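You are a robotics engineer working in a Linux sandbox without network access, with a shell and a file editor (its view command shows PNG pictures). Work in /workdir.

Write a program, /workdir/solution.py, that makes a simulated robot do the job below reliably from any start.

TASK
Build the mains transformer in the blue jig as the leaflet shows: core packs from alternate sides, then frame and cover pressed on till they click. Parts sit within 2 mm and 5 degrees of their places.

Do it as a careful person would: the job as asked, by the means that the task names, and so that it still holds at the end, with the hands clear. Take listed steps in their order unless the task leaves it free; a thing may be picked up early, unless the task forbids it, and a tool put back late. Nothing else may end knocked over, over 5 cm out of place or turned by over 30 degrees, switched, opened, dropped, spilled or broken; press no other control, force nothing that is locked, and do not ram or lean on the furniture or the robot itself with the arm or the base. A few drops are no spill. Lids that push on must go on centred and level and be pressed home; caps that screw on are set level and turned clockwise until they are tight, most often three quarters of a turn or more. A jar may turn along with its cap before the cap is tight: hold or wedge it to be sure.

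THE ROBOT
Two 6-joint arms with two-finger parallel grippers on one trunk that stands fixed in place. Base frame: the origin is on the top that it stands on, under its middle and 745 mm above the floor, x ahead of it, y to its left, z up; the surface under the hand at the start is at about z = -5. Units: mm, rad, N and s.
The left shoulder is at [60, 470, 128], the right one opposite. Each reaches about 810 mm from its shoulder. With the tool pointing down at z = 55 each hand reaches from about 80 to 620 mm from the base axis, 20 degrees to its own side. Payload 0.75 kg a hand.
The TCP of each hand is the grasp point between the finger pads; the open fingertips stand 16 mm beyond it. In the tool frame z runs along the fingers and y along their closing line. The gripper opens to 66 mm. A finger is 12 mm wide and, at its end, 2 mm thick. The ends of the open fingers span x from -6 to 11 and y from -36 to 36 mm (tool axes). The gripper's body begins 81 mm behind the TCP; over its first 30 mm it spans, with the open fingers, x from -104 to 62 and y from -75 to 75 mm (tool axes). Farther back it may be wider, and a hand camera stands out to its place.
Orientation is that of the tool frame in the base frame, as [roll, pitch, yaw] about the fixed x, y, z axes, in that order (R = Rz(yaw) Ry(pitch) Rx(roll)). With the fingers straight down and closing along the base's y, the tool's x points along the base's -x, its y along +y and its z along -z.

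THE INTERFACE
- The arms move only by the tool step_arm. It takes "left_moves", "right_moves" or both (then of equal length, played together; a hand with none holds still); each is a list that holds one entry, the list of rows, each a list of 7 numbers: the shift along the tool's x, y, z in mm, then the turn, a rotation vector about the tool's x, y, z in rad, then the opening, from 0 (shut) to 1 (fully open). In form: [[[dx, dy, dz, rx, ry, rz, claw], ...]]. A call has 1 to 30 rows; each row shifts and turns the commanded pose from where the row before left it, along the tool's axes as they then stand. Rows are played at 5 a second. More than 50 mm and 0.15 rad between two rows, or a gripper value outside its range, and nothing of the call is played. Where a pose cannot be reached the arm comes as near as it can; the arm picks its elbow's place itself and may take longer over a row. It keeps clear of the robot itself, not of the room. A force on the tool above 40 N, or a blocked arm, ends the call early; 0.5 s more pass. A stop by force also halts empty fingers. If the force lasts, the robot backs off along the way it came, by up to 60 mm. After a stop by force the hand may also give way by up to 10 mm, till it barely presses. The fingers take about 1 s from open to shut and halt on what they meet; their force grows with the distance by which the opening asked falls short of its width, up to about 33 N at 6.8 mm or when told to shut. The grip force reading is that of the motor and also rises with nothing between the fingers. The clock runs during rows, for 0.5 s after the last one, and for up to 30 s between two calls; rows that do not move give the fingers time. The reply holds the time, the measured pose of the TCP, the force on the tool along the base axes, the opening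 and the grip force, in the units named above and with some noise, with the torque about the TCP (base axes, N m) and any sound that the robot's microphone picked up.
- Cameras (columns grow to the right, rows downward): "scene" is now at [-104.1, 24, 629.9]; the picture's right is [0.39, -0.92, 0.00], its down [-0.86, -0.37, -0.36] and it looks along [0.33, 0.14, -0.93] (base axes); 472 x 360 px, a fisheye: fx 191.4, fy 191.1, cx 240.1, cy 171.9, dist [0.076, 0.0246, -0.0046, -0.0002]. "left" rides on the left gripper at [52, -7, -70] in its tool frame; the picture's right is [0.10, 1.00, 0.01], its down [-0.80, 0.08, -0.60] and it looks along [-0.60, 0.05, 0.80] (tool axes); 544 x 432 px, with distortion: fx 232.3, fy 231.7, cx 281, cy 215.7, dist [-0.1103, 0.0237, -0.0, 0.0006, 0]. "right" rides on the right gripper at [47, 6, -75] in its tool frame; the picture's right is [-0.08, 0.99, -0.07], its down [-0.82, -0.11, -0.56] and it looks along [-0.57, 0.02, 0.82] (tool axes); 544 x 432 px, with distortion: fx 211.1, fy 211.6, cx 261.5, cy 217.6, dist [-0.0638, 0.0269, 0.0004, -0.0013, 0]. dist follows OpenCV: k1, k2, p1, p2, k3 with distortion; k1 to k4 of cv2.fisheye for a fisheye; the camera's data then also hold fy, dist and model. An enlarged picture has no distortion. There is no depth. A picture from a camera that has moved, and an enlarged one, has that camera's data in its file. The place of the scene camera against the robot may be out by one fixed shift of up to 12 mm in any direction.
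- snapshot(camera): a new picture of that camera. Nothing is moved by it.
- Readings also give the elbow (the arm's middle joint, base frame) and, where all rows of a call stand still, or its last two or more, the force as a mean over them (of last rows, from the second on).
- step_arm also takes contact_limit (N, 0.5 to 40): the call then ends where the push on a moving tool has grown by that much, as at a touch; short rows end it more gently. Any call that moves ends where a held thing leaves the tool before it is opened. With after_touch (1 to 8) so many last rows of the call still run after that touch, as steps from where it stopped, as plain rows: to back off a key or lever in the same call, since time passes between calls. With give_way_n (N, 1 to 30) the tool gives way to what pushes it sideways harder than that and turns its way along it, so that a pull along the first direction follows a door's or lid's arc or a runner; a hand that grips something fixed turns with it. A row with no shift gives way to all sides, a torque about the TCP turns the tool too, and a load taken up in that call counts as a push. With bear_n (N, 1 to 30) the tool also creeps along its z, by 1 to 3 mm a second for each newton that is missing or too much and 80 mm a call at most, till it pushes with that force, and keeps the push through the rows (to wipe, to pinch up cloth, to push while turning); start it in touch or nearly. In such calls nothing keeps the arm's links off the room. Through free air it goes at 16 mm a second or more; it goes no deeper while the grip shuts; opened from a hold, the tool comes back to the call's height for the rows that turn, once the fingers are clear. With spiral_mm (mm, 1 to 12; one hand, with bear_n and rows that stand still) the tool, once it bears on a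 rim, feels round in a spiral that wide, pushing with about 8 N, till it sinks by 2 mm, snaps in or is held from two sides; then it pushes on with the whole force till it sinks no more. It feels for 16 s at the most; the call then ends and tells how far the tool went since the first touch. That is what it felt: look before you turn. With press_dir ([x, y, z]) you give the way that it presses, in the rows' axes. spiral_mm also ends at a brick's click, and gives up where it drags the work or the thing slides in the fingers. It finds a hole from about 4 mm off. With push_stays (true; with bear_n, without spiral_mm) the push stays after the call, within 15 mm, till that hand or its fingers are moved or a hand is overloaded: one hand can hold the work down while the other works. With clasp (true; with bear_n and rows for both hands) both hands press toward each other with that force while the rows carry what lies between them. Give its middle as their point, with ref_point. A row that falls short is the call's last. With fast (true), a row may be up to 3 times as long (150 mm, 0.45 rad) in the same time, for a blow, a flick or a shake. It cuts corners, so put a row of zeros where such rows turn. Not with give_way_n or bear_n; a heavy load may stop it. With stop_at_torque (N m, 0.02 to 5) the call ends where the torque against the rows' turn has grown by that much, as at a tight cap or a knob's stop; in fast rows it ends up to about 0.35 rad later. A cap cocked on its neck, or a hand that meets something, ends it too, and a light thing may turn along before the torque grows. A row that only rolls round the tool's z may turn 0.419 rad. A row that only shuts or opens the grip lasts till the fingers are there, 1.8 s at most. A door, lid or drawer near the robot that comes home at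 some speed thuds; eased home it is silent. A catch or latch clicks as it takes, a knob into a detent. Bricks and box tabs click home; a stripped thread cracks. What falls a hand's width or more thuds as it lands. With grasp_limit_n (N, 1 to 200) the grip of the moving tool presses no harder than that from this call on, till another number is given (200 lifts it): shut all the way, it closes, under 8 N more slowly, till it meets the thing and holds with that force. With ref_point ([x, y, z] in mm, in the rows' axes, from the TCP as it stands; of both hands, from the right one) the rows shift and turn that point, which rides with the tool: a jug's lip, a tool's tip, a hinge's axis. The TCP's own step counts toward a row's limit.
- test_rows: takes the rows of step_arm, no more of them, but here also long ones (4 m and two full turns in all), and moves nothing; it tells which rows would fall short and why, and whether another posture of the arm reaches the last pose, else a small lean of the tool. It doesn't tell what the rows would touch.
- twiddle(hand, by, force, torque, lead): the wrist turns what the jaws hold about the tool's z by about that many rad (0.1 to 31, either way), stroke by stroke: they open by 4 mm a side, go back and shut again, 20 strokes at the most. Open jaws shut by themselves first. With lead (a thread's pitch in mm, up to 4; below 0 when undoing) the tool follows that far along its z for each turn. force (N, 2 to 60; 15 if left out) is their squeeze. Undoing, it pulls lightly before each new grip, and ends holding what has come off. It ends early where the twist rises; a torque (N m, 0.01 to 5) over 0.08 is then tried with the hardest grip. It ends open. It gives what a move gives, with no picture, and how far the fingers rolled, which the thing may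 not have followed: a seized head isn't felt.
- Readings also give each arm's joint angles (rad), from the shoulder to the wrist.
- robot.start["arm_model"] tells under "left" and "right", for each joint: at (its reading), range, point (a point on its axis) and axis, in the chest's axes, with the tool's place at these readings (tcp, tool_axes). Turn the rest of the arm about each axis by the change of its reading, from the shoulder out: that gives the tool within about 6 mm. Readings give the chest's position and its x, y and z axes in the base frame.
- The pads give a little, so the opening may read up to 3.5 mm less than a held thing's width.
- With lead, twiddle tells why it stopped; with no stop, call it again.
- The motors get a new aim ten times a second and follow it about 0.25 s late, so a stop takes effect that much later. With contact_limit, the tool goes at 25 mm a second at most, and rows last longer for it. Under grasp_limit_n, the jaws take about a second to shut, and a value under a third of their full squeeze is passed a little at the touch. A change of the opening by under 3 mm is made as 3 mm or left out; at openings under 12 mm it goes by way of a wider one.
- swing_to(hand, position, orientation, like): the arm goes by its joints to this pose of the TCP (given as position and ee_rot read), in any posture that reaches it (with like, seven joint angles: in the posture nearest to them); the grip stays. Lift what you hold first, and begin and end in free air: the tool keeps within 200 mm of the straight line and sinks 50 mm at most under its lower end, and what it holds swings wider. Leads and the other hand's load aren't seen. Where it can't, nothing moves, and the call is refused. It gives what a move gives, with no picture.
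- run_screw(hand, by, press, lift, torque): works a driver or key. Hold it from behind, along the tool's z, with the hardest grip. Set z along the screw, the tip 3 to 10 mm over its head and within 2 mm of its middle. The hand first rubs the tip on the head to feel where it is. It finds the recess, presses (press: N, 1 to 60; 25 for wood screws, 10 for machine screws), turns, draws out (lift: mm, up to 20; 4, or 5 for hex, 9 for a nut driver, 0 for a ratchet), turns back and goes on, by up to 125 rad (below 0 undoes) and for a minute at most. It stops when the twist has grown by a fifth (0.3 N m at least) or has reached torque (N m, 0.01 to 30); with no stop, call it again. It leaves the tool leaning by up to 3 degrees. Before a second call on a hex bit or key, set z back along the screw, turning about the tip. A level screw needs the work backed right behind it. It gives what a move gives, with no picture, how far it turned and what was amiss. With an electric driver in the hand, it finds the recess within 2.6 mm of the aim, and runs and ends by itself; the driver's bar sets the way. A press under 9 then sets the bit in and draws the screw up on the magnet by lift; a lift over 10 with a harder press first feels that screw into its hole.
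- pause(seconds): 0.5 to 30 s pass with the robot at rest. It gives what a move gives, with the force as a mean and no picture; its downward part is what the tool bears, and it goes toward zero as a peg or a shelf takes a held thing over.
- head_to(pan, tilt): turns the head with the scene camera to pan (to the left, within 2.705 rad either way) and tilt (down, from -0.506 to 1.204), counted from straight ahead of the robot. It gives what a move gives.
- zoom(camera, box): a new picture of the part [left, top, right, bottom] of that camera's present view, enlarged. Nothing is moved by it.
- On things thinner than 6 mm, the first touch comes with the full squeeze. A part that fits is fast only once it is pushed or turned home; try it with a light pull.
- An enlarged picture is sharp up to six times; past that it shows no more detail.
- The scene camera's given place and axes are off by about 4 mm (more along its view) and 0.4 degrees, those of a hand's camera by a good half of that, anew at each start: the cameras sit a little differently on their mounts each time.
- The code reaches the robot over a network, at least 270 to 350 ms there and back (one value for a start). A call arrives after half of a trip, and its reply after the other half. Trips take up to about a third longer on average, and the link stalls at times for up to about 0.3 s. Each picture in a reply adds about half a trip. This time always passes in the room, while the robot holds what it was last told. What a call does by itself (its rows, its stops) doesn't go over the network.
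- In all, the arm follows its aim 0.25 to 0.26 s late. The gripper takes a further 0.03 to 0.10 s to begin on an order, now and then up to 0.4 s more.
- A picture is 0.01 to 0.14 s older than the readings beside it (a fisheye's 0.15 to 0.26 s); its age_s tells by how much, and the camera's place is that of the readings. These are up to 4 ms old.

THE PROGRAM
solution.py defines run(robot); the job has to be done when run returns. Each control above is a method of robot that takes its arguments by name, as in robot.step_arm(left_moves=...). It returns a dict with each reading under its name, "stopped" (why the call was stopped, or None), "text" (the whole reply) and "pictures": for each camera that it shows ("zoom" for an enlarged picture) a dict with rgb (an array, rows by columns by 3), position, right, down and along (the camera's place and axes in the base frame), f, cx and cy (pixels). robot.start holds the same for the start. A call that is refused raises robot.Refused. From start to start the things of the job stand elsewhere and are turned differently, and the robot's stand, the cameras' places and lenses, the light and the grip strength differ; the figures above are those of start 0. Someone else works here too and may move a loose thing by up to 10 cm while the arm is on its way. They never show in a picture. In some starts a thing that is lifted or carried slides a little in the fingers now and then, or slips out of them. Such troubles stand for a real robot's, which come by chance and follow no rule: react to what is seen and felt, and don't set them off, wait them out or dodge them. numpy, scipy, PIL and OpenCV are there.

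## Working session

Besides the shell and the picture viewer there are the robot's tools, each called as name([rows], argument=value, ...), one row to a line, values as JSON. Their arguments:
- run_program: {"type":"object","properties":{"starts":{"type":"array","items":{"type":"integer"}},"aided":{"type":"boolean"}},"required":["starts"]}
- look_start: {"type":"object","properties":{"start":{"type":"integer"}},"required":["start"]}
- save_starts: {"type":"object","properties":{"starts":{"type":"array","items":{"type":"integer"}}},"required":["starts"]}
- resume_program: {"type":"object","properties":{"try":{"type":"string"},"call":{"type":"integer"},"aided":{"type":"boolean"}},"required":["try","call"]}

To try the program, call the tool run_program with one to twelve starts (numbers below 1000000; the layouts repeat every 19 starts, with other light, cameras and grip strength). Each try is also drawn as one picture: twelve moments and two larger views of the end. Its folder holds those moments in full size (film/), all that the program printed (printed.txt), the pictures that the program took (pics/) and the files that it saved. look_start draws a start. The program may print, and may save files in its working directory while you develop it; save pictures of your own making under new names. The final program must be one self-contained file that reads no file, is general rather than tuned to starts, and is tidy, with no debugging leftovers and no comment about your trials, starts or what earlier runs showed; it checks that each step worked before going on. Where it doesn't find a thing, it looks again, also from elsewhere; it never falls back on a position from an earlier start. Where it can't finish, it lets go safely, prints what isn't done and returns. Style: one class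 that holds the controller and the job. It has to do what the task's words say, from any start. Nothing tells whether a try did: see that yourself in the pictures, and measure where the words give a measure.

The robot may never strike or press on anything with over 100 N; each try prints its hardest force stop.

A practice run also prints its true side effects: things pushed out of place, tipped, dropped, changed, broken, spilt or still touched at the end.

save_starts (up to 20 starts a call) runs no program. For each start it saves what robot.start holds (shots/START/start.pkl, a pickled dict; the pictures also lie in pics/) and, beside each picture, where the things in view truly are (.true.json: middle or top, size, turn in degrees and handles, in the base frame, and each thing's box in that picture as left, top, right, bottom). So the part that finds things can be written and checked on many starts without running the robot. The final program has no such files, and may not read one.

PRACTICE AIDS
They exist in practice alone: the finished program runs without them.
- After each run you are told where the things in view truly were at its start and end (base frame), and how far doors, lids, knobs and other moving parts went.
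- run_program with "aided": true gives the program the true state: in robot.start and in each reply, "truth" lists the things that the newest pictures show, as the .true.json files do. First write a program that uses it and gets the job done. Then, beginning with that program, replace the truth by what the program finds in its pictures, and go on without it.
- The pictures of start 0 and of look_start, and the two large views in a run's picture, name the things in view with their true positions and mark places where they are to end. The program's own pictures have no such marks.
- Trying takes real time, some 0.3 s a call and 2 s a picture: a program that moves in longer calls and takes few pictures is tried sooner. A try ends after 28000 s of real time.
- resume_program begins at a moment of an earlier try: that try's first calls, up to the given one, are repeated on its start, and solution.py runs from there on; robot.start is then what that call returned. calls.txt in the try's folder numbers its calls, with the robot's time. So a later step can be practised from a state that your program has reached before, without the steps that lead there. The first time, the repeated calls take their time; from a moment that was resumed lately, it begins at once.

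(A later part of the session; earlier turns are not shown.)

```bash
cd /workdir && ls && wc -l src/*.py && cat src/a_geom.py src/b_shapes.py
```

```text
dev
ed.py
exp.py
lg.py
make.py
mont.py
old
pics
resume.txt
runs
shots
show.py
solution.py
src
start0
  100 src/a_geom.py
  290 src/b_shapes.py
  204 src/c_vision.py
   72 src/d_arm.py
  160 src/e_search.py
  295 src/f_motion.py
  333 src/g_look.py
  519 src/h_job.py
 1973 total
"""Builds an EI mains transformer in its jig with two soft-jointed arms.

The scene camera finds the things.  The hand cameras then measure, by fitting
solid models to edges, where a part lies, how it sits in the fingers and where
the jig is; every fine move closes the loop on these measurements.
Lengths are in mm, angles in rad, and poses are 4 x 4 matrices.
"""
import itertools
from collections import namedtuple
from types import SimpleNamespace

import cv2
import numpy as np
from scipy.spatial import ConvexHull
from scipy.spatial.transform import Rotation

HANDS = ("left", "right")
DEG = np.pi / 180

Shape = namedtuple("Shape", "name solids low high points tangents bulges patches hue halo")
Body = namedtuple("Body", "shape pose scale", defaults=[1.0])
View = namedtuple("View", "picture pose f size tone maps")
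Fit = namedtuple("Fit", "body support information")
Plan = namedtuple("Plan", "cost arm index part grip berth", defaults=[None])


# ---------------------------------------------------------------- geometry

def frame(rot=None, at=None):
    pose = np.eye(4)
    if rot is not None:
        pose[:3, :3] = rot
    if at is not None:
        pose[:3, 3] = at
    return pose


def shift(x=0.0, y=0.0, z=0.0):
    return frame(at=(x, y, z))


def turn(x=0.0, y=0.0, z=0.0):
    """The pose that turns by a rotation vector."""
    return frame(cv2.Rodrigues(np.array([x, y, z], float))[0])


def inv(pose):
    return frame(pose[:3, :3].T, -pose[:3, :3].T @ pose[:3, 3])


def rotvec(pose):
    return Rotation.from_matrix(pose[:3, :3]).as_rotvec()


def apply(pose, points):
    return np.asarray(points, float) @ pose[:3, :3].T + pose[:3, 3]


def gap(a, b):
    """Shift and rotation vector that lead from pose a to b, in the outer axes."""
    return np.r_[b[:3, 3] - a[:3, 3], rotvec(b[:3, :3] @ a[:3, :3].T)]


def nudged(pose, step):
    """The pose after a shift and a turn about its own origin, in the outer axes."""
    return frame(turn(*step[3:6])[:3, :3] @ pose[:3, :3], pose[:3, 3] + step[:3])


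def yaw_of(pose):
    return np.arctan2(pose[1, 0] - pose[0, 1], pose[0, 0] + pose[1, 1])


def tilt_of(pose, axis=(0, 0, 1)):
    """How far an axis of the pose leans from the vertical."""
    return np.arccos(np.clip(pose[2, :3] @ axis, -1, 1))


def lean_of(tool):
    return tilt_of(tool, (0, 0, -1))


def flat(x, y, z, yaw):
    return shift(x, y, z) @ turn(z=yaw)


def norm(vector):
    return float(np.linalg.norm(vector))


def norms(vectors):
    return np.linalg.norm(vectors, axis=-1)


def between(a, b, share):
    return nudged(a, gap(a, b) * share)


def cheapest(plans):
    """The plans that can be carried out, the best first."""
    return sorted((plan for plan in plans if plan.cost < np.inf), key=lambda plan: plan.cost)
# ------------------------------------------------------------------ shapes

def make_shape(name, solids, lines=None, spacing=1.5, patches=None, hue="grey", halo=0.4):
    """A shape: convex solids that block the view, and sample points along its edges.

    A line is given by its two ends; a rounded edge by the ends of its axis and
    the vector from there to its crest.  Patches are points that have its hue.
    """
    samples = []
    for line in lines or [solids[0][:2]]:
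        a, b, bulge = np.array([*line, (0, 0, 0)][:3], float)
        count = max(1, int(round(norm(b - a) / spacing)) - 1)
        samples += [(a + (b - a) * (k + 1) / (count + 1), (b - a) / norm(b - a), bulge)
                    for k in range(count)]
    planes = [np.unique(ConvexHull(s).equations.round(6), axis=0) for s in solids]
    every = np.concatenate(solids)
    return Shape(name, planes, every.min(0), every.max(0), *np.swapaxes(samples, 0, 1),
                 patches, hue, halo)


def block(xs, ys, zs):
    return np.array(list(itertools.product(xs, ys, zs)), float)


def both(half):
    return (-half, half)


def loop(points):
    return list(zip(points, points[1:] + points[:1]))


def ring(x, y, z):
    """The outline of a level rectangle with these half sides."""
    return loop([(-x, -y, z), (x, -y, z), (x, y, z), (-x, y, z)])


def posts(x, y, low, high):
    return [((a, b, low), (a, b, high)) for a in both(x) for b in both(y)]


def cage(x, y, low, high):
    return ring(x, y, low) + ring(x, y, high) + posts(x, y, low, high)


def pillow(x, y, low, high, radius):
    """The solid and the edges of a box with rounded edges."""
    centre = np.array([0, 0, (low + high) / 2])
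    lines = [(a, b, radius * np.sign((np.add(a, b) / 2 - centre).round(6)) / np.sqrt(2))
             for a, b in cage(x - radius, y - radius, low + radius, high - radius)]
    cut = 0.3 * radius
    return block(both(x - cut), both(y - cut), (low + cut, high - cut)), lines


def disc(x, y, z, radius):
    return np.array([apply(flat(x, y, z, k * 30 * DEG), (radius, 0, 0)) for k in range(12)])


def jig_shape():
    """Origin: the middle of the pocket, level with the deck; x runs along the deck."""
    x, y, pocket_x, pocket_y = 75, 22.9, 13.75, 18.05
    plate, lines = pillow(94.9, 44.85, -DECK, 8 - DECK, 2)
    solids = [plate, block(both(x), both(y), (-DECK, -POCKET))]
    solids += [block((s * pocket_x, s * x), both(y), (-POCKET - 1, 0)) for s in both(1)]
    solids += [block(both(x), (s * pocket_y, s * y), (-POCKET - 1, 0)) for s in both(1)]
    lines += cage(x, y, 8 - DECK, 0) + cage(pocket_x, pocket_y, -POCKET, 0)
    for bolt in block(both(85), both(35), [10 - DECK]):
        lines += loop([bolt + apply(turn(z=k * 60 * DEG), (0, 4.2, 0)) for k in range(6)])
    return make_shape("jig", solids, lines, 2.0)


def coil_shape():
    """Origin: the middle of its foot; the tunnel runs along x."""
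    x, y, top, flange, winding = 13.1, 17.35, 49.85, 1.5, 16.7
    wide, floor, roof = 9.6, 7.35, 41.8
    terminals, lines = pillow(11.6, 13, 48.8, 53.1, 0.8)
    solids = [terminals]
    for xs in ((-x, flange - x), (x - flange, x)):
        solids += [block(xs, (s * wide, s * y), (0, top)) for s in both(1)]
        solids += [block(xs, both(y), zs) for zs in ((0, floor), (roof, top))]
    solids += [block(both(x), (s * wide, s * (winding - 0.2)), (floor, roof)) for s in both(1)]
    solids += [block(both(x), both(13), zs) for zs in ((2, floor), (roof, top - 2))]
    for end in both(x):
        lines += loop([(end, -y, 0), (end, y, 0), (end, y, top), (end, -y, top)])
        lines += loop([(end, -wide, floor), (end, wide, floor),
                       (end, wide, roof), (end, -wide, roof)])
    lines += posts(x - flange, y, 0, top) + posts(8.15, winding, 7, 42)
    lines += [(tip, tip * (1 - flange / x, 1, 1)) for tip in block(both(x), both(y), (0, top))] * 2
    lines += [((-10, 11 * s, 6), (10, 11 * s, 6), (0, 4 * s, -4)) for s in both(1)]
    tape = np.r_[block((-5, 0, 5), both(winding), (15, 25, 35, 42)),
                 block((-5, 0, 5), both(15), [48])]
    return make_shape("coil", solids, lines, patches=tape, hue="yellow")


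def e_shape():
    """Origin: the middle of its underside; the legs point along x."""
    solids = [block((-18, -9), both(27), (0, LAYER))]
    solids += [block(both(18), ys, (0, LAYER)) for ys in ((-27, -18), (-9, 9), (18, 27))]
    plan = [(-18, -27), (18, -27), (18, -18), (-9, -18), (-9, -9), (18, -9)]
    plan += [(a, -b) for a, b in plan[::-1]]
    lines = [line for z in (0, LAYER) for line in loop([(a, b, z) for a, b in plan])]
    lines += [((a, b, 0), (a, b, LAYER)) for a, b in plan]
    face = np.r_[block((-13.5, -4, 5, 14), (-22.5, -4, 4, 22.5), (0, LAYER)),
                 block([-13.5], both(13.5), (0, LAYER))]
    return make_shape("E pack", solids, lines, patches=face)


def i_shape():
    """Origin: the middle of its underside; it runs along y."""
    return make_shape("I pack", [block(both(4.5), both(27), (0, LAYER))], cage(4.5, 27, 0, LAYER),
                 patches=block(both(1.5), np.linspace(-23, 23, 9), [LAYER]))


def frame_shape():
    """Origin: the middle of its foot; the two legs stand on either side along x."""
    x, y, top, wall, window_x, window_y, toe, knee = 25, 27, 35.3, 1.5, 14, 18.3, 26.3, 4
    solids, lines = [], ring(x, y, top) + ring(window_x, window_y, top)
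    for s in both(1):
        leg = (s * (x - wall), s * x)
        solids += [block(leg, both(y), (knee, top)),
                   np.r_[block(leg, both(y), [knee]), block([s * toe], both(y), [0])],
                   block((s * window_x, s * x), both(y), (top - wall, top)),
                   block(both(x), (s * window_y, s * y), (top - wall, top))]
        lines += [((s * toe, -y, 0), (s * toe, y, 0)),
                  ((wall - x, s * y, top - wall), (x - wall, s * y, top - wall))]
    lines += posts(x, y, knee, top) + posts(x - wall, y, knee, top - wall)
    face = np.r_[block(both(19.5), (-22, -8, 8, 22), [top]), block(both(6), both(22.5), [top])]
    return make_shape("frame", solids, lines, patches=face)


def cover_shape():
    """Origin: the middle of its rim."""
    solid, lines = pillow(14.65, 16.65, 0, 15.1, 1.25)
    return make_shape("cover", [solid], lines, 1.0, hue="orange",
                 patches=block((-11, 0, 11), (-13, 0, 13), (0, 15.1)))


def rest_shape(name, y):
    """Two wooden bars, joined by a flat one, on which packs lie."""
    solids, lines = [], []
    for x, size in ((-43.6, (7.2, y, 0, REST)), (43.6, (7.2, y, 0, REST)), (0, (38, 8, 0, 5))):
        solids.append(block(both(size[0]), both(size[1]), size[2:]) + (x, 0, 0))
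        lines += list(np.add(cage(*size), (x, 0, 0)))
    return make_shape(name, solids, lines, 3.0, hue="orange", halo=0.0, patches=np.r_[
        block(both(43.6), np.linspace(5 - y, y - 5, 7), [REST]), block((-20, 0, 20), [0], [5])])


def finger_section(opening, side, up):
    """The corners of a finger, some way up from its end: two inner ones, two outer ones."""
    inner, outer = opening / 2 - 0.06 + 0.096 * up, opening / 2 + 1.4 + 0.405 * up
    front, back, z = 8.6 + 0.213 * up, -1.48 - 0.351 * up, TIP[2] - up
    return [(back, side * inner, z), (front, side * inner, z),
            (front, side * outer, z), (back, side * outer, z)]


def finger_backs(opening, ups=(0, 7, 15, 28, 42, 56)):
    """Points on the outer faces of both fingers, in the tool frame."""
    ends = np.array([finger_section(opening, side, up)[2:] for side in both(1) for up in ups])
    return np.r_[ends[:, 0], ends[:, 1], ends.mean(1)]


def fingers_shape(opening):
    """Both fingers in the tool frame."""
    solids, lines = [], []
    for side in both(1):
        end, root, base = (finger_section(opening, side, up) for up in (0, 30, 70))
        solids.append(np.array(end + base))
        lines += [end[0:2], end[1:3], (end[0], root[0]), (end[2], root[2])]
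    return make_shape("fingers", solids, lines, 1.0, halo=0.8)


DECK, POCKET, LAYER, REST = 29.7, 8.3, 8.0, 13.5
TIP = np.array([3.55, 0, 15.7])
JIG, COIL, E_PACK, I_PACK = jig_shape(), coil_shape(), e_shape(), i_shape()
FRAME, COVER = frame_shape(), cover_shape()
RESTS = [rest_shape("long rest", 72.5), rest_shape("short rest", 47.5)]
BOARD = turn(x=60 * DEG)
LEAFLET = make_shape("leaflet", [np.r_[apply(BOARD, block(both(222), (-3, 320), [0])),
                                       block(both(222), [200], [0])]])
POLE = Body(make_shape("pole", [np.r_[disc(0, 0, -10, 55), disc(0, 0, 38, 52), disc(0, 0, 52, 40)],
                                np.r_[disc(0, 0, 40, 35), disc(0, 0, 100, 29)],
                                np.r_[disc(0, 0, 100, 22), disc(-160, 0, 600, 28)]]), frame())
STAND = make_shape("arm stand", [block((-215, 125), both(115), (-140, -118)),
                                 np.r_[disc(0, 0, -128, 75), disc(0, 0, 60, 75)]])


def is_pack(shape):
    return shape.name.endswith("pack")


def is_rest(shape):
    return shape.name.endswith("rest")


def placed(body, pose):
    return body._replace(pose=pose)


def moved(body, by):
    return body._replace(pose=by @ body.pose)


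def corners(body):
    return apply(body.pose, block(*zip(body.shape.low, body.shape.high)) * body.scale)


def middle(body):
    return apply(body.pose, (body.shape.low + body.shape.high) / 2 * body.scale)


def rocked(body, angles):
    """The body, turned about its middle by a rotation vector."""
    return moved(body, frame(at=middle(body)) @ turn(*angles) @ frame(at=-middle(body)))


def up_of(body):
    """The axis of the body, with its sign, that points most nearly upward."""
    row = body.pose[2, :3]
    return np.sign(row) * (np.abs(row) == np.abs(row).max())


def levelled(body):
    """The body, turned about its middle until it lies level on its nearest face."""
    axis = np.cross(body.pose[:3, :3] @ up_of(body), (0, 0, 1))
    return rocked(body, axis / np.sinc(np.arcsin(norm(axis)) / np.pi))


def lookalike(body):
    """An I pack rolled onto its next face, or a coil with its ends swapped."""
    if body.shape is I_PACK:
        return rocked(body, np.pi / 2 * body.pose[:3, 1])
    return placed(body, body.pose @ shift(z=49.85 * body.scale) @ turn(x=np.pi))


def leans(body):
    return tilt_of(body.pose, up_of(body)) > 0.07


def set_on(body, spot):
    """The body, shifted until it lies on a spot."""
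    return moved(body, frame(at=spot - np.r_[middle(body)[:2], corners(body)[:, 2].min()]))


def clearance(body, points):
    """How far each point lies outside the body, at least."""
    local = apply(inv(body.pose), points)
    return np.min([(local @ planes[:, :3].T + planes[:, 3] * body.scale).max(-1)
                   for planes in body.shape.solids], 0)


def overlap(a, b, margin=0.0):
    """Whether the outlines of two bodies on the table come within a margin of each other."""
    boxes = []
    for body in (a, b):
        centre, size, angle = cv2.minAreaRect(corners(body)[:, :2].astype(np.float32))
        boxes.append((centre, tuple(np.maximum(np.add(size, margin), 1)), angle))
    return cv2.rotatedRectangleIntersection(*boxes)[0] != cv2.INTERSECT_NONE


def collides(a, b):
    """Whether two bodies cannot both be where they are."""
    points = np.r_[apply(a.pose, a.shape.points * a.scale), [middle(a)]]
    return (clearance(b, points).min() < -2.5
            or (a.shape is b.shape and norm(middle(a) - middle(b)) < 7))


def hides(body, eye, points, grow=-0.05):
    """Which points the body, grown by a margin, hides from the eye."""
    back = inv(body.pose)
    eye = apply(back, eye) / body.scale
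    rays = apply(back, points) / body.scale - eye
    hidden = np.zeros(len(rays), bool)
    for planes in body.shape.solids:
        rate = planes[:, :3] @ rays.T
        rate[np.abs(rate) < 1e-9] = 1e-9
        when = (grow - planes[:, 3] - planes[:, :3] @ eye)[:, None] / rate
        hidden |= np.where(rate < 0, when, 0).max(0) < np.where(rate > 0, when, 1).min(0)
    return hidden


def edges(body, eye):
    """Points and tangents of the body's edges as seen from the eye, and which of them exist."""
    points = apply(body.pose, body.shape.points * body.scale)
    tangents = body.shape.tangents @ body.pose[:3, :3].T
    bulges = body.shape.bulges @ body.pose[:3, :3].T * body.scale
    aside = np.cross(points - eye, tangents)
    aside /= norms(aside)[:, None] + 1e-9
    radius, lean = norms(bulges), (aside * bulges).sum(1)
    return (points + aside * (np.sign(lean) * radius)[:, None], tangents,
            np.abs(lean) >= 0.707 * radius)
```

```bash
cd /workdir && cat src/c_vision.py src/d_arm.py src/e_search.py
```

```text
# ------------------------------------------------------------------ vision

BINS = 12


def project(picture, points):
    """Pixels of points given in the camera's own frame, with its distortion."""
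    x, y, z = np.moveaxis(np.asarray(points, float), -1, 0)
    k = picture.get("dist")
    if picture.get("model") == "fisheye":
        radius = np.hypot(x, y) + 1e-9
        angle = np.arctan2(radius, z)
        gain = angle * np.polyval([*k[::-1], 1], angle ** 2) / radius
    else:
        gain = 1 / np.maximum(z, 1.0)
        if k is not None:
            square = np.minimum((x * x + y * y) * gain ** 2, 4)
            gain = gain * (1 + k[0] * square + k[1] * square ** 2)
    return np.stack([picture["f"] * gain * x + picture["cx"],
                     picture.get("fy", picture["f"]) * gain * y + picture["cy"]], -1)


def camera_pose(picture):
    u, _, v = np.linalg.svd(np.array([picture[k] for k in ("right", "down", "along")]).T)
    return frame(u @ v, picture["position"])


def make_view(picture, pose):
    """A picture without distortion, and the pose of its camera."""
    tone = np.log(picture["rgb"].astype(np.float32) + 25)
    grey = tone.mean(2, keepdims=True)
    return View(picture, pose, picture["f"], np.array(tone.shape[1::-1]),
                cv2.GaussianBlur(grey + 1.6 * (tone - grey), (0, 0), 0.8), {})


def pixels(view, points):
    return project(view.picture, apply(inv(view.pose), points))


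def depth(view, points):
    return (points - view.pose[:3, 3]) @ view.pose[:3, 2]


def density(view, body):
    """Pixels to a mm at the body."""
    return view.f / max(depth(view, middle(body)), 40)


def inside(view, uv, border=3):
    return ((uv > border) & (uv < view.size - 1 - border)).all(-1)


def colours(view, points):
    uv = pixels(view, points)
    uv = np.round(uv[inside(view, uv, 0)]).astype(int)
    return view.picture["rgb"][uv[:, 1], uv[:, 0]].astype(float)


def across(view, points, tangents):
    """Pixels, unit normals in the picture, and pixels to a mm along each edge."""
    uv = pixels(view, points)
    along = pixels(view, points + 0.1 * tangents) - uv
    length = norms(along) + 1e-9
    return uv, along[:, ::-1] * [-1, 1] / length[:, None], 10 * length


def outline(view, body, others=(), clip=True, apart=0.0):
    """Points and tangents of the body's edges that the camera can see past the others.

    Creases that run within apart (pixels) of a contour are left out.
    """
    eye = view.pose[:3, 3]
    points, tangents, keep = edges(body, eye)
    sight = (points - eye) / norms(points - eye)[:, None]
    keep &= (depth(view, points) > 15) & (inside(view, pixels(view, points)) | (not clip))
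    keep &= np.abs((sight * tangents).sum(1)) < 0.97
    for other, grow in [(body, -0.05)] + [(b, b.shape.halo) for b in others]:
        keep[keep] = ~hides(other, eye, points[keep], grow)
    points, tangents, sight = points[keep], tangents[keep], sight[keep]
    if not (apart and len(points)):
        return points, tangents
    crease = hides(body, eye, points + 0.8 * sight, -0.02)
    uv, normals, stretch = across(view, points, tangents)
    to = uv[~crease] - uv[crease][:, None]
    normal = normals[crease][:, None]
    beside = ((np.abs((normals[~crease] * normal).sum(2)) > 0.95)
              & (np.abs((to * normal).sum(2)) < apart)
              & (np.abs((to[..., ::-1] * normal) @ [1, -1]) < 1.5 * stretch[crease, None] + 1))
    crease[crease] = beside.any(1)
    return points[~crease], tangents[~crease]


def crossings(view, uv, normals, stretch, reach):
    """Offsets (pixels) and strengths (0 to 1) of the picture's edges along each normal."""
    steps = np.arange(-reach - 2, reach + 3, dtype=np.float32)
    along = normals[:, ::-1] * [1, -1] * np.clip(0.45 * stretch, 0.8, 3.5)[:, None]
    profile = 0
    for tap in range(-2, 3):
        grid = (uv + tap * along)[:, None] + steps[:, None] * normals[:, None]
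        profile = profile + cv2.remap(view.tone, grid.astype(np.float32), None,
                                      cv2.INTER_LINEAR, borderMode=cv2.BORDER_REPLICATE)
    slope = norms(profile[:, 2:] - profile[:, :-2]) / 10
    base = cv2.morphologyEx(slope, cv2.MORPH_OPEN, np.ones((1, 9), np.uint8))[:, 1:-1]
    before, here, after = slope[:, :-2], slope[:, 1:-1], slope[:, 2:]
    peak = (here > before) & (here >= after)
    rise = (here - 0.7 * base) ** 2
    offsets = peak * 0.5 * (after - before) / (np.abs(2 * here - before - after) + 1e-9)
    return steps[2:-2] + offsets, peak * rise / (rise + 0.012 ** 2)


def edge_maps(view, shrink):
    """For each direction, how strongly an edge of it passes each coarse pixel."""
    if shrink not in view.maps:
        tone = cv2.GaussianBlur(view.tone, (0, 0), 1.0 if shrink > 2 else 0.6)
        gx, gy = cv2.Sobel(tone, cv2.CV_32F, 1, 0) / 8, cv2.Sobel(tone, cv2.CV_32F, 0, 1) / 8
        xx, yy, xy = (gx * gx).sum(2), (gy * gy).sum(2), (gx * gy).sum(2)
        slope, angle = np.sqrt(xx + yy), 0.5 * np.arctan2(2 * xy, xx - yy)
        rows, cols = np.indices(slope.shape, np.float32)
        near, far = [[cv2.remap(slope, cols + d * np.cos(angle), rows + d * np.sin(angle),
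                                cv2.INTER_LINEAR, borderMode=cv2.BORDER_REPLICATE)
                      for d in both(step)] for step in (1.6, 4.0)]
        rise = np.maximum(slope - np.minimum(*far), 0) ** 2
        strength = (slope >= np.maximum(*near)) * rise / (rise + 0.008 ** 2)
        width, height = view.size // shrink
        maps = []
        for way in np.arange(BINS, dtype=np.float32) * np.float32(np.pi / BINS):
            thin = strength * np.exp(9 * (np.cos(2 * (angle - way)) - 1))
            thick = cv2.dilate(thin, np.ones((shrink | 1, shrink | 1), np.uint8))
            small = cv2.resize(thick[:height * shrink, :width * shrink], (width, height),
                               interpolation=cv2.INTER_AREA)
            maps.append(cv2.GaussianBlur(small, (0, 0), 0.7))
        view.maps[shrink] = np.array(maps)
    return view.maps[shrink]


def sweep(view, guesses, others, reach, keep=3, cell=1.0, apart=3.0, least=0.0):
    """Slides each guess across the picture by up to reach (mm); gives the best bodies."""
    fine = density(view, guesses[0])
    shrink = int(np.clip(round(fine * cell), 1, 8))
    span = int(np.ceil(reach * fine / shrink))
    maps = np.pad(edge_maps(view, shrink), ((0, 0), (2 * span, 2 * span), (2 * span, 2 * span)))
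    found = []
    for body in guesses:
        points, tangents = outline(view, body, others, clip=False)
        if len(points) < 8:
            continue
        pick = slice(None, None, max(1, len(points) // 120))
        uv, normals, _ = across(view, points[pick], tangents[pick])
        ways = np.round(np.arctan2(normals[:, 1], normals[:, 0]) * BINS / np.pi).astype(int) % BINS
        total = np.zeros((2 * span + 1, 2 * span + 1), np.float32)
        for (col, row), way in zip(np.floor((uv + 0.5) / shrink).astype(int) + span, ways):
            if 0 <= col < maps.shape[2] - 2 * span and 0 <= row < maps.shape[1] - 2 * span:
                total += maps[way, row:row + 2 * span + 1, col:col + 2 * span + 1]
        stride = view.pose[:3, :2] * shrink * depth(view, points).mean() / view.f
        for _ in range(2):
            row, col = np.unravel_index(total.argmax(), total.shape)
            found.append((total[row, col] / len(uv),
                          moved(body, frame(at=stride @ [col - span, row - span]))))
            total[max(row - 2, 0):row + 3, max(col - 2, 0):col + 3] = 0
    best = []
    for score, body in sorted(found, key=lambda item: -item[0]):
        if len(best) == keep or score < least:
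            break
        if all(np.abs(corners(body) - corners(b)).max() > apart for b in best):
            best.append(body)
    return best


def spread(place, height, tilt, yaw, scale=1e-5):
    """The covariance of a pose (three shifts, three turns) and of its scale."""
    return np.diag(np.square([place, place, height, tilt, tilt, yaw, scale]))


def fit(view, body, others, doubt, prior=None, reach=2.0):
    """Fits a body to the edges in a view; doubt is the covariance of the prior pose."""
    prior = body if prior is None else placed(body, prior)
    stiffness = np.linalg.inv(doubt)
    for wide, narrow in ((reach, reach / 2), (reach / 2, reach / 5), (reach / 5, 0)):
        points, tangents = outline(view, body, others, apart=2.5 + 1.5 * wide * density(view, body))
        if len(points) < 8:
            return Fit(body, 0.0, stiffness)
        uv, normals, stretch = across(view, points, tangents)
        local = apply(inv(view.pose), points)
        fine = view.f / local[:, 2]
        slant = -(normals * local[:, :2]).sum(1) / local[:, 2]
        pull = (np.c_[normals, slant] * fine[:, None]) @ view.pose[:3, :3].T
        lever = points - body.pose[:3, 3]
        rates = np.c_[pull, np.cross(lever, pull), (lever * pull).sum(1)]
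        offsets, strengths = crossings(view, uv, normals, stretch,
                                       int(np.clip(2.2 * wide * np.median(fine), 6, 60)))
        share = np.clip(stretch / fine, 0.2, 1)
        strayed = np.r_[gap(prior.pose, body.pose), np.log(body.scale / prior.scale)]
        step = np.zeros(7)
        for blur in np.linspace(wide, narrow, 8):
            sigma = np.hypot(0.7, (0.6 * blur + 0.12) * fine)
            miss = offsets - (rates @ step)[:, None]
            likely = strengths * np.exp(-0.5 * (miss / sigma[:, None]) ** 2)
            mass = likely.sum(1)
            weight = share * mass / (mass + 0.25) / sigma ** 2
            information = (rates.T * weight) @ rates
            drive = rates.T @ (weight * (likely * miss).sum(1) / (mass + 1e-9))
            step += np.linalg.solve(information + stiffness, drive - stiffness @ (strayed + step))
        body = Body(body.shape, nudged(body.pose, step), body.scale * np.exp(step[6]))
    return Fit(body, np.average(likely.max(1), weights=share), information)
# --------------------------------------------------------------- kinematics

UPPER_ARM, FOREARM, HAND = np.array([59.55, 0, 300.0]), 300.0, 199.8
JOINT_LOW = np.array([-2.9, -1.7, 0.55, -2.9, 0.15, -2.9])
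JOINT_HIGH = np.array([2.9, 1.1, 2.98, 2.9, 2.07, 2.9])
PARKED = np.array([0, -0.3, 1.6, 0, 1.84, 0])
STIFFNESS = np.array([60, 140, 170, 50, 80, 15]) * 1e3
SCATTER = np.array([1.7, 2.7, 3.5, 1.5, 2.5, 2.5]) * 1e-3
BREAKAWAY = np.array([1.5, 1, 1, 3.5, 2.5, 4]) * 1e-3
DOWN = turn(y=np.pi)

# Spheres (link, x, y, z, radius) that cover the arm; link 6 is the tool.
SPHERES = np.array(
    [(1, 0, 0, z, 48) for z in (100, 160, 220, 280)]
    + [(2, 0, 0, z, 45) for z in (0, 60, 120, 180, 240, 300)]
    + [(6, -88, 0, -118, 29), (6, -55, 0, -125, 20), (6, 52, 0, -78, 17), (6, 30, 0, -92, 17)]
    + [(6, -5, 0, z, 38) for z in (-120, -160)]
    + [(6, 0, y, -95, 22) for y in (-53, -28, 0, 28, 53)]
    + [(6, x, y, -65, 14) for x in both(11) for y in both(46)])


def links(shoulder, q):
    """Poses of the six links, each at its joint, and of the tool."""
    steps = (flat(*shoulder, q[0]), turn(y=q[1]), frame(at=UPPER_ARM) @ turn(y=q[2]),
             turn(z=q[3]), shift(z=FOREARM) @ turn(y=q[4]), turn(z=q[5]), shift(z=HAND))
    return np.array(list(itertools.accumulate(steps, np.matmul)))


def forward(shoulder, q):
    return links(shoulder, q)[-1]


def jacobian(shoulder, q, point=None):
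    """How a point that rides with the tool shifts and turns with each joint."""
    poses = links(shoulder, q)
    axes = poses[range(6), :3, (2, 1, 1, 2, 1, 2)]
    point = poses[6, :3, 3] if point is None else point
    return np.c_[np.cross(axes, point - poses[:6, :3, 3]), axes].T


def inverse(shoulder, tool):
    """Joint angles with the elbow up; the arm is stretched where it is too short."""
    x, y, z = tool[:3, 3] - HAND * tool[:3, 2] - shoulder
    upper, far = norm(UPPER_ARM), norm((x, y, z))
    cosine = np.clip((far ** 2 - upper ** 2 - FOREARM ** 2) / (2 * upper * FOREARM), -1, 1)
    bend, kink = np.arccos(cosine), np.arctan2(UPPER_ARM[0], UPPER_ARM[2])
    lift = np.arctan2(FOREARM * np.sin(bend), upper + FOREARM * cosine)
    q = [np.arctan2(y, x), np.arctan2(np.hypot(x, y), z) - lift - kink, bend + kink]
    w = (turn(z=q[0]) @ turn(y=q[1] + q[2]))[:3, :3].T @ tool[:3, :3]
    return np.array(q + [np.arctan2(w[1, 2], w[0, 2]), np.arccos(np.clip(w[2, 2], -1, 1)),
                         np.arctan2(w[2, 1], -w[2, 0])])


def droop(q):
    """How far the arm's own weight pulls the joints off their command."""
    fore = FOREARM * np.sin(q[1] + q[2])
    whole = fore + UPPER_ARM @ (np.cos(q[1]), 0, np.sin(q[1]))
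    return np.array([0, 0.062 * whole - 9, 0.024 * fore, 0, 0, 0]) * 1e-3


def drag(q):
    """How far friction holds the moving joints behind their command."""
    return np.array([5.5, 4.2, 4, 1.5, 2, 5]) * 1e-3 + 0.45 * droop(q)


def tips_at(spot, pitch):
    """The tool pose that has the fingers' ends on a spot, closing along its y."""
    return spot @ shift(z=3.5 * abs(np.sin(pitch))) @ DOWN @ turn(y=pitch) @ frame(at=-TIP)


def within_range(q):
    return bool(((q > JOINT_LOW) & (q < JOINT_HIGH)).all())
# ------------------------------------------------------------------ search

UPRIGHT, LYING, LEANING = range(3)
FACES = [frame(), turn(x=np.pi / 2), turn(y=np.pi / 2), turn(x=np.pi),
         turn(x=-np.pi / 2), turn(y=-np.pi / 2)]


def table_plan(picture, xs, ys, height):
    """The points of a level grid, and the logarithm of the picture's colour at each."""
    grid = block(xs, ys, [height])
    uv = project(picture, apply(inv(camera_pose(picture)), grid)).reshape(len(xs), -1, 2)
    rgb = cv2.remap(picture["rgb"], uv.astype(np.float32), None, cv2.INTER_LINEAR)
    return grid, np.log(rgb + 12.0)


def blue_slabs(picture, white, height, count=4):
    """Poses of the blue patches that come nearest to the jig in size."""
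    line = np.arange(-700, 700, 5.0)
    grid, tone = table_plan(picture, line, line, height)
    red, green, blue = np.moveaxis(tone - white, 2, 0)
    blue = np.clip(np.minimum(blue - red, 2.5 * (blue - green)) * 6 - 0.9, 0, 1).astype(np.float32)
    blue[hides(POLE, picture["position"], grid).reshape(blue.shape)] = 0
    around, yaws = block(*[np.arange(-26, 27) * 5] * 2, [0]), np.arange(0, 180, 4) * DEG
    scores = []
    for yaw in yaws:
        out = (np.abs(apply(turn(z=-yaw), around)[:, :2]) - JIG.high[:2]).max(1).reshape(53, 53)
        inner, outer = out < 0, (out > 0) & (out < 25)
        scores.append(cv2.filter2D(blue, -1, inner / inner.sum() - outer / outer.sum()).ravel())
    best, which, slabs = np.max(scores, 0), np.argmax(scores, 0), []
    for _ in range(count):
        k = best.argmax()
        slabs.append(flat(*grid[k], yaws[which[k]]))
        best[norms(grid - grid[k]) < 100] = -1
    return slabs


def match_leaflet(picture, table, towards):
    """How well the leaflet's print matches where it does best, facing a point, and its body."""
    spots = block(np.linspace(-208, 208, 27), np.linspace(6, 308, 21), [0])
    ink = np.zeros(len(spots))
    for x0, x1, y0, y1, dark in ((20, 175, 10, 80, 1), (78, 118, 22, 68, 0.4),
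                                 (-178, -50, 15, 52, 1), (-210, -120, 217, 248, 1),
                                 (-212, 105, 286, 308, 0.4), (-105, 205, 200, 223, 0.4),
                                 (-208, 100, 103, 128, 0.4), (-135, -100, 52, 85, 0.6)):
        ink[((spots > (x0, y0, -1)) & (spots < (x1, y1, 1))).all(1)] = dark
    spots, back = apply(BOARD, spots), inv(camera_pose(picture)) @ shift(z=table)
    grey = -np.sqrt(picture["rgb"][..., :2].mean(2, dtype=np.float32))

    def match(places, yaw, scale, blurred, pick):
        local = (apply(back @ turn(z=yaw), spots[pick] * scale)
                 + (places @ back[:3, :2].T)[:, None])
        seen = cv2.remap(blurred, project(picture, local).astype(np.float32), None,
                         cv2.INTER_LINEAR)
        seen, want = seen - seen.mean(1, keepdims=True), ink[pick] - ink[pick].mean()
        scores = seen @ want / (norm(want) * np.sqrt((seen ** 2 + 0.5).sum(1)))
        return scores.max(), *places[scores.argmax()], yaw, scale

    places = block(np.arange(-500, 700, 20), np.arange(-700, 700, 20), [0])[:, :2]
    facing = np.asarray(towards[:2]) - places
    coarse, fine = (cv2.GaussianBlur(grey, (0, 0), blur) for blur in (2.5, 1.2))
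    found = []
    for yaw in np.arange(0, 360, 6) * DEG:
        faces = facing @ (np.sin(yaw), -np.cos(yaw)) > 0.3 * norms(facing)
        found.append(match(places[faces], yaw, 1.0, coarse, slice(None, None, 4)))
    found = sorted(found)[-6:]
    for step in (6, 4, 2):
        near = block(*[np.arange(-3, 4) * step] * 2, [0])[:, :2]
        found = [max(match(near + (x, y), yaw + k * step * DEG / 3, scale + m * step / 150,
                           fine, slice(None)) for k in range(-2, 3) for m in (-1, 0, 1))
                 for _, x, y, yaw, scale in found]
    score, x, y, yaw, scale = max(found)
    return score, Body(LEAFLET, flat(x, y, table, yaw), scale)


def hues(rgb, white):
    """For each hue that the parts have, which of the colours are of it."""
    tone = np.log(rgb + 12) - white
    warm, red = tone[:, 0] - tone[:, 2], tone[:, 0] - tone[:, 1]
    return {"yellow": (warm > 0.3) & (red < 0.4 * warm),
            "orange": (warm > 0.5) & (red > 0.3 * warm),
            "grey": (np.abs(warm) < 0.3) & (np.abs(red) < 0.2) & (tone.mean(1) > -1.7)}


def hue_share(view, body, others, white):
    """The share of the body's visible patches that have its colour."""
    points = apply(body.pose, body.shape.patches * body.scale)
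    for other in (body, *others):
        points = points[~hides(other, view.pose[:3, 3], points, -0.3)]
    rgb = colours(view, points)
    if len(rgb) < 2:
        return 0.7
    light = np.log(rgb + 12).mean(1)
    even = (np.abs(light - np.median(light)) < 0.2) | (body.shape.hue != "grey")
    return np.mean(hues(rgb, white)[body.shape.hue] & even)


def likeness(view, body, others):
    """How much the picture shows this body's edges, of every direction."""
    points, tangents = outline(view, body, others, apart=2.5)
    if len(points) < 25:
        return 0.0
    offsets, strengths = crossings(view, *across(view, points, tangents), 6)
    width = np.hypot(0.9, 0.3 * density(view, body))
    hits = (strengths * np.exp(-0.5 * (offsets / width) ** 2)).max(1)
    along = np.abs(tangents @ body.pose[:3, :3]) > 0.9
    level = [hits[along[:, k]].mean() for k in range(3)
             if abs(body.pose[2, k]) < 0.7 and along[:, k].sum() > 3]
    return (hits.mean() + min(level, default=0)) / 2


def grounded(view, body, height):
    """The body, slid along the line of sight until its lowest point is at this height."""
    sight = middle(body) - view.pose[:3, 3]
    return moved(body, frame(at=sight * (height - corners(body)[:, 2].min()) / sight[2]))


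def search(view, guesses, reach, others, white, rocking=False):
    """Looks for a body in one of these poses, shifted by up to reach; gives (likeness, body).

    A rocking body may lean otherwise than guessed, and lie higher or lower.
    """
    height = corners(guesses[0])[:, 2].min()
    rocks = block(*[(-0.12, 0, 0.12) if rocking else [0]] * 2, np.arange(-2, 3) * 2.5 * DEG)
    doubt = spread(10, 8 if rocking else 2, 0.1 if rocking else 0.005, 0.1,
                   0.03 if is_rest(guesses[0].shape) else 1e-5)
    for rough in sweep(view, guesses, (), reach, 6 if rocking else 3, 1.7, 8, 0.18):
        nearby = [grounded(view, rocked(rough, rock), height + more)
                  for rock in rocks for more in ((-3, 5, 13) if rocking else [0])]
        for guess in sweep(view, nearby, others, 5, 1, 0.8):
            seen = fit(view, guess, others, doubt, reach=max(1.5, 2 / density(view, guess))).body
            shown = len(outline(view, seen, others)[0]) / (
                len(outline(view, seen, clip=False)[0]) + 1)
            colour = 0.3 + 0.7 * hue_share(view, seen, others, white)
            yield (likeness(view, seen, others) * colour * min(1, 0.3 + shown),
                   seen if rocking else grounded(view, levelled(seen), height))


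def table_colour(rgb):
    """The logarithm of the table's colour in a picture that shows much of it."""
    rgb = rgb[::4, ::4].reshape(-1, 3).astype(float)
    order = np.argsort(rgb.min(1))
    return np.log(np.median(rgb[order[len(order) * 6 // 10:len(order) * 9 // 10]], 0) + 12)


def attitudes(shape, disorder):
    """The ways in which a shape may be turned.

    By rising disorder: upright, level on any face that looks different, leaning on something.
    """
    faces = FACES[:4 if disorder > UPRIGHT and not (is_pack(shape) or is_rest(shape)) else 1]
    tilts = [frame()]
    if disorder == LEANING and shape is I_PACK:
        tilts += [turn(x=angle) for angle in (0.25, 0.5, 0.75, 1.0)]
    elif disorder == LEANING:
        tilts += [turn(angle * np.cos(way), angle * np.sin(way))
                  for angle in (0.3, 0.55, 0.8)[:3 if shape is E_PACK else 2]
                  for way in np.arange(0, 360, 45) * DEG]
    poses = [tilt @ face for tilt in tilts for face in faces]
    return [turn(z=yaw * DEG) @ pose for pose in poses for yaw in np.arange(
        0, 180 if shape is not E_PACK and abs(pose[2, 2]) > 0.99 else 360, 7.5)]
```

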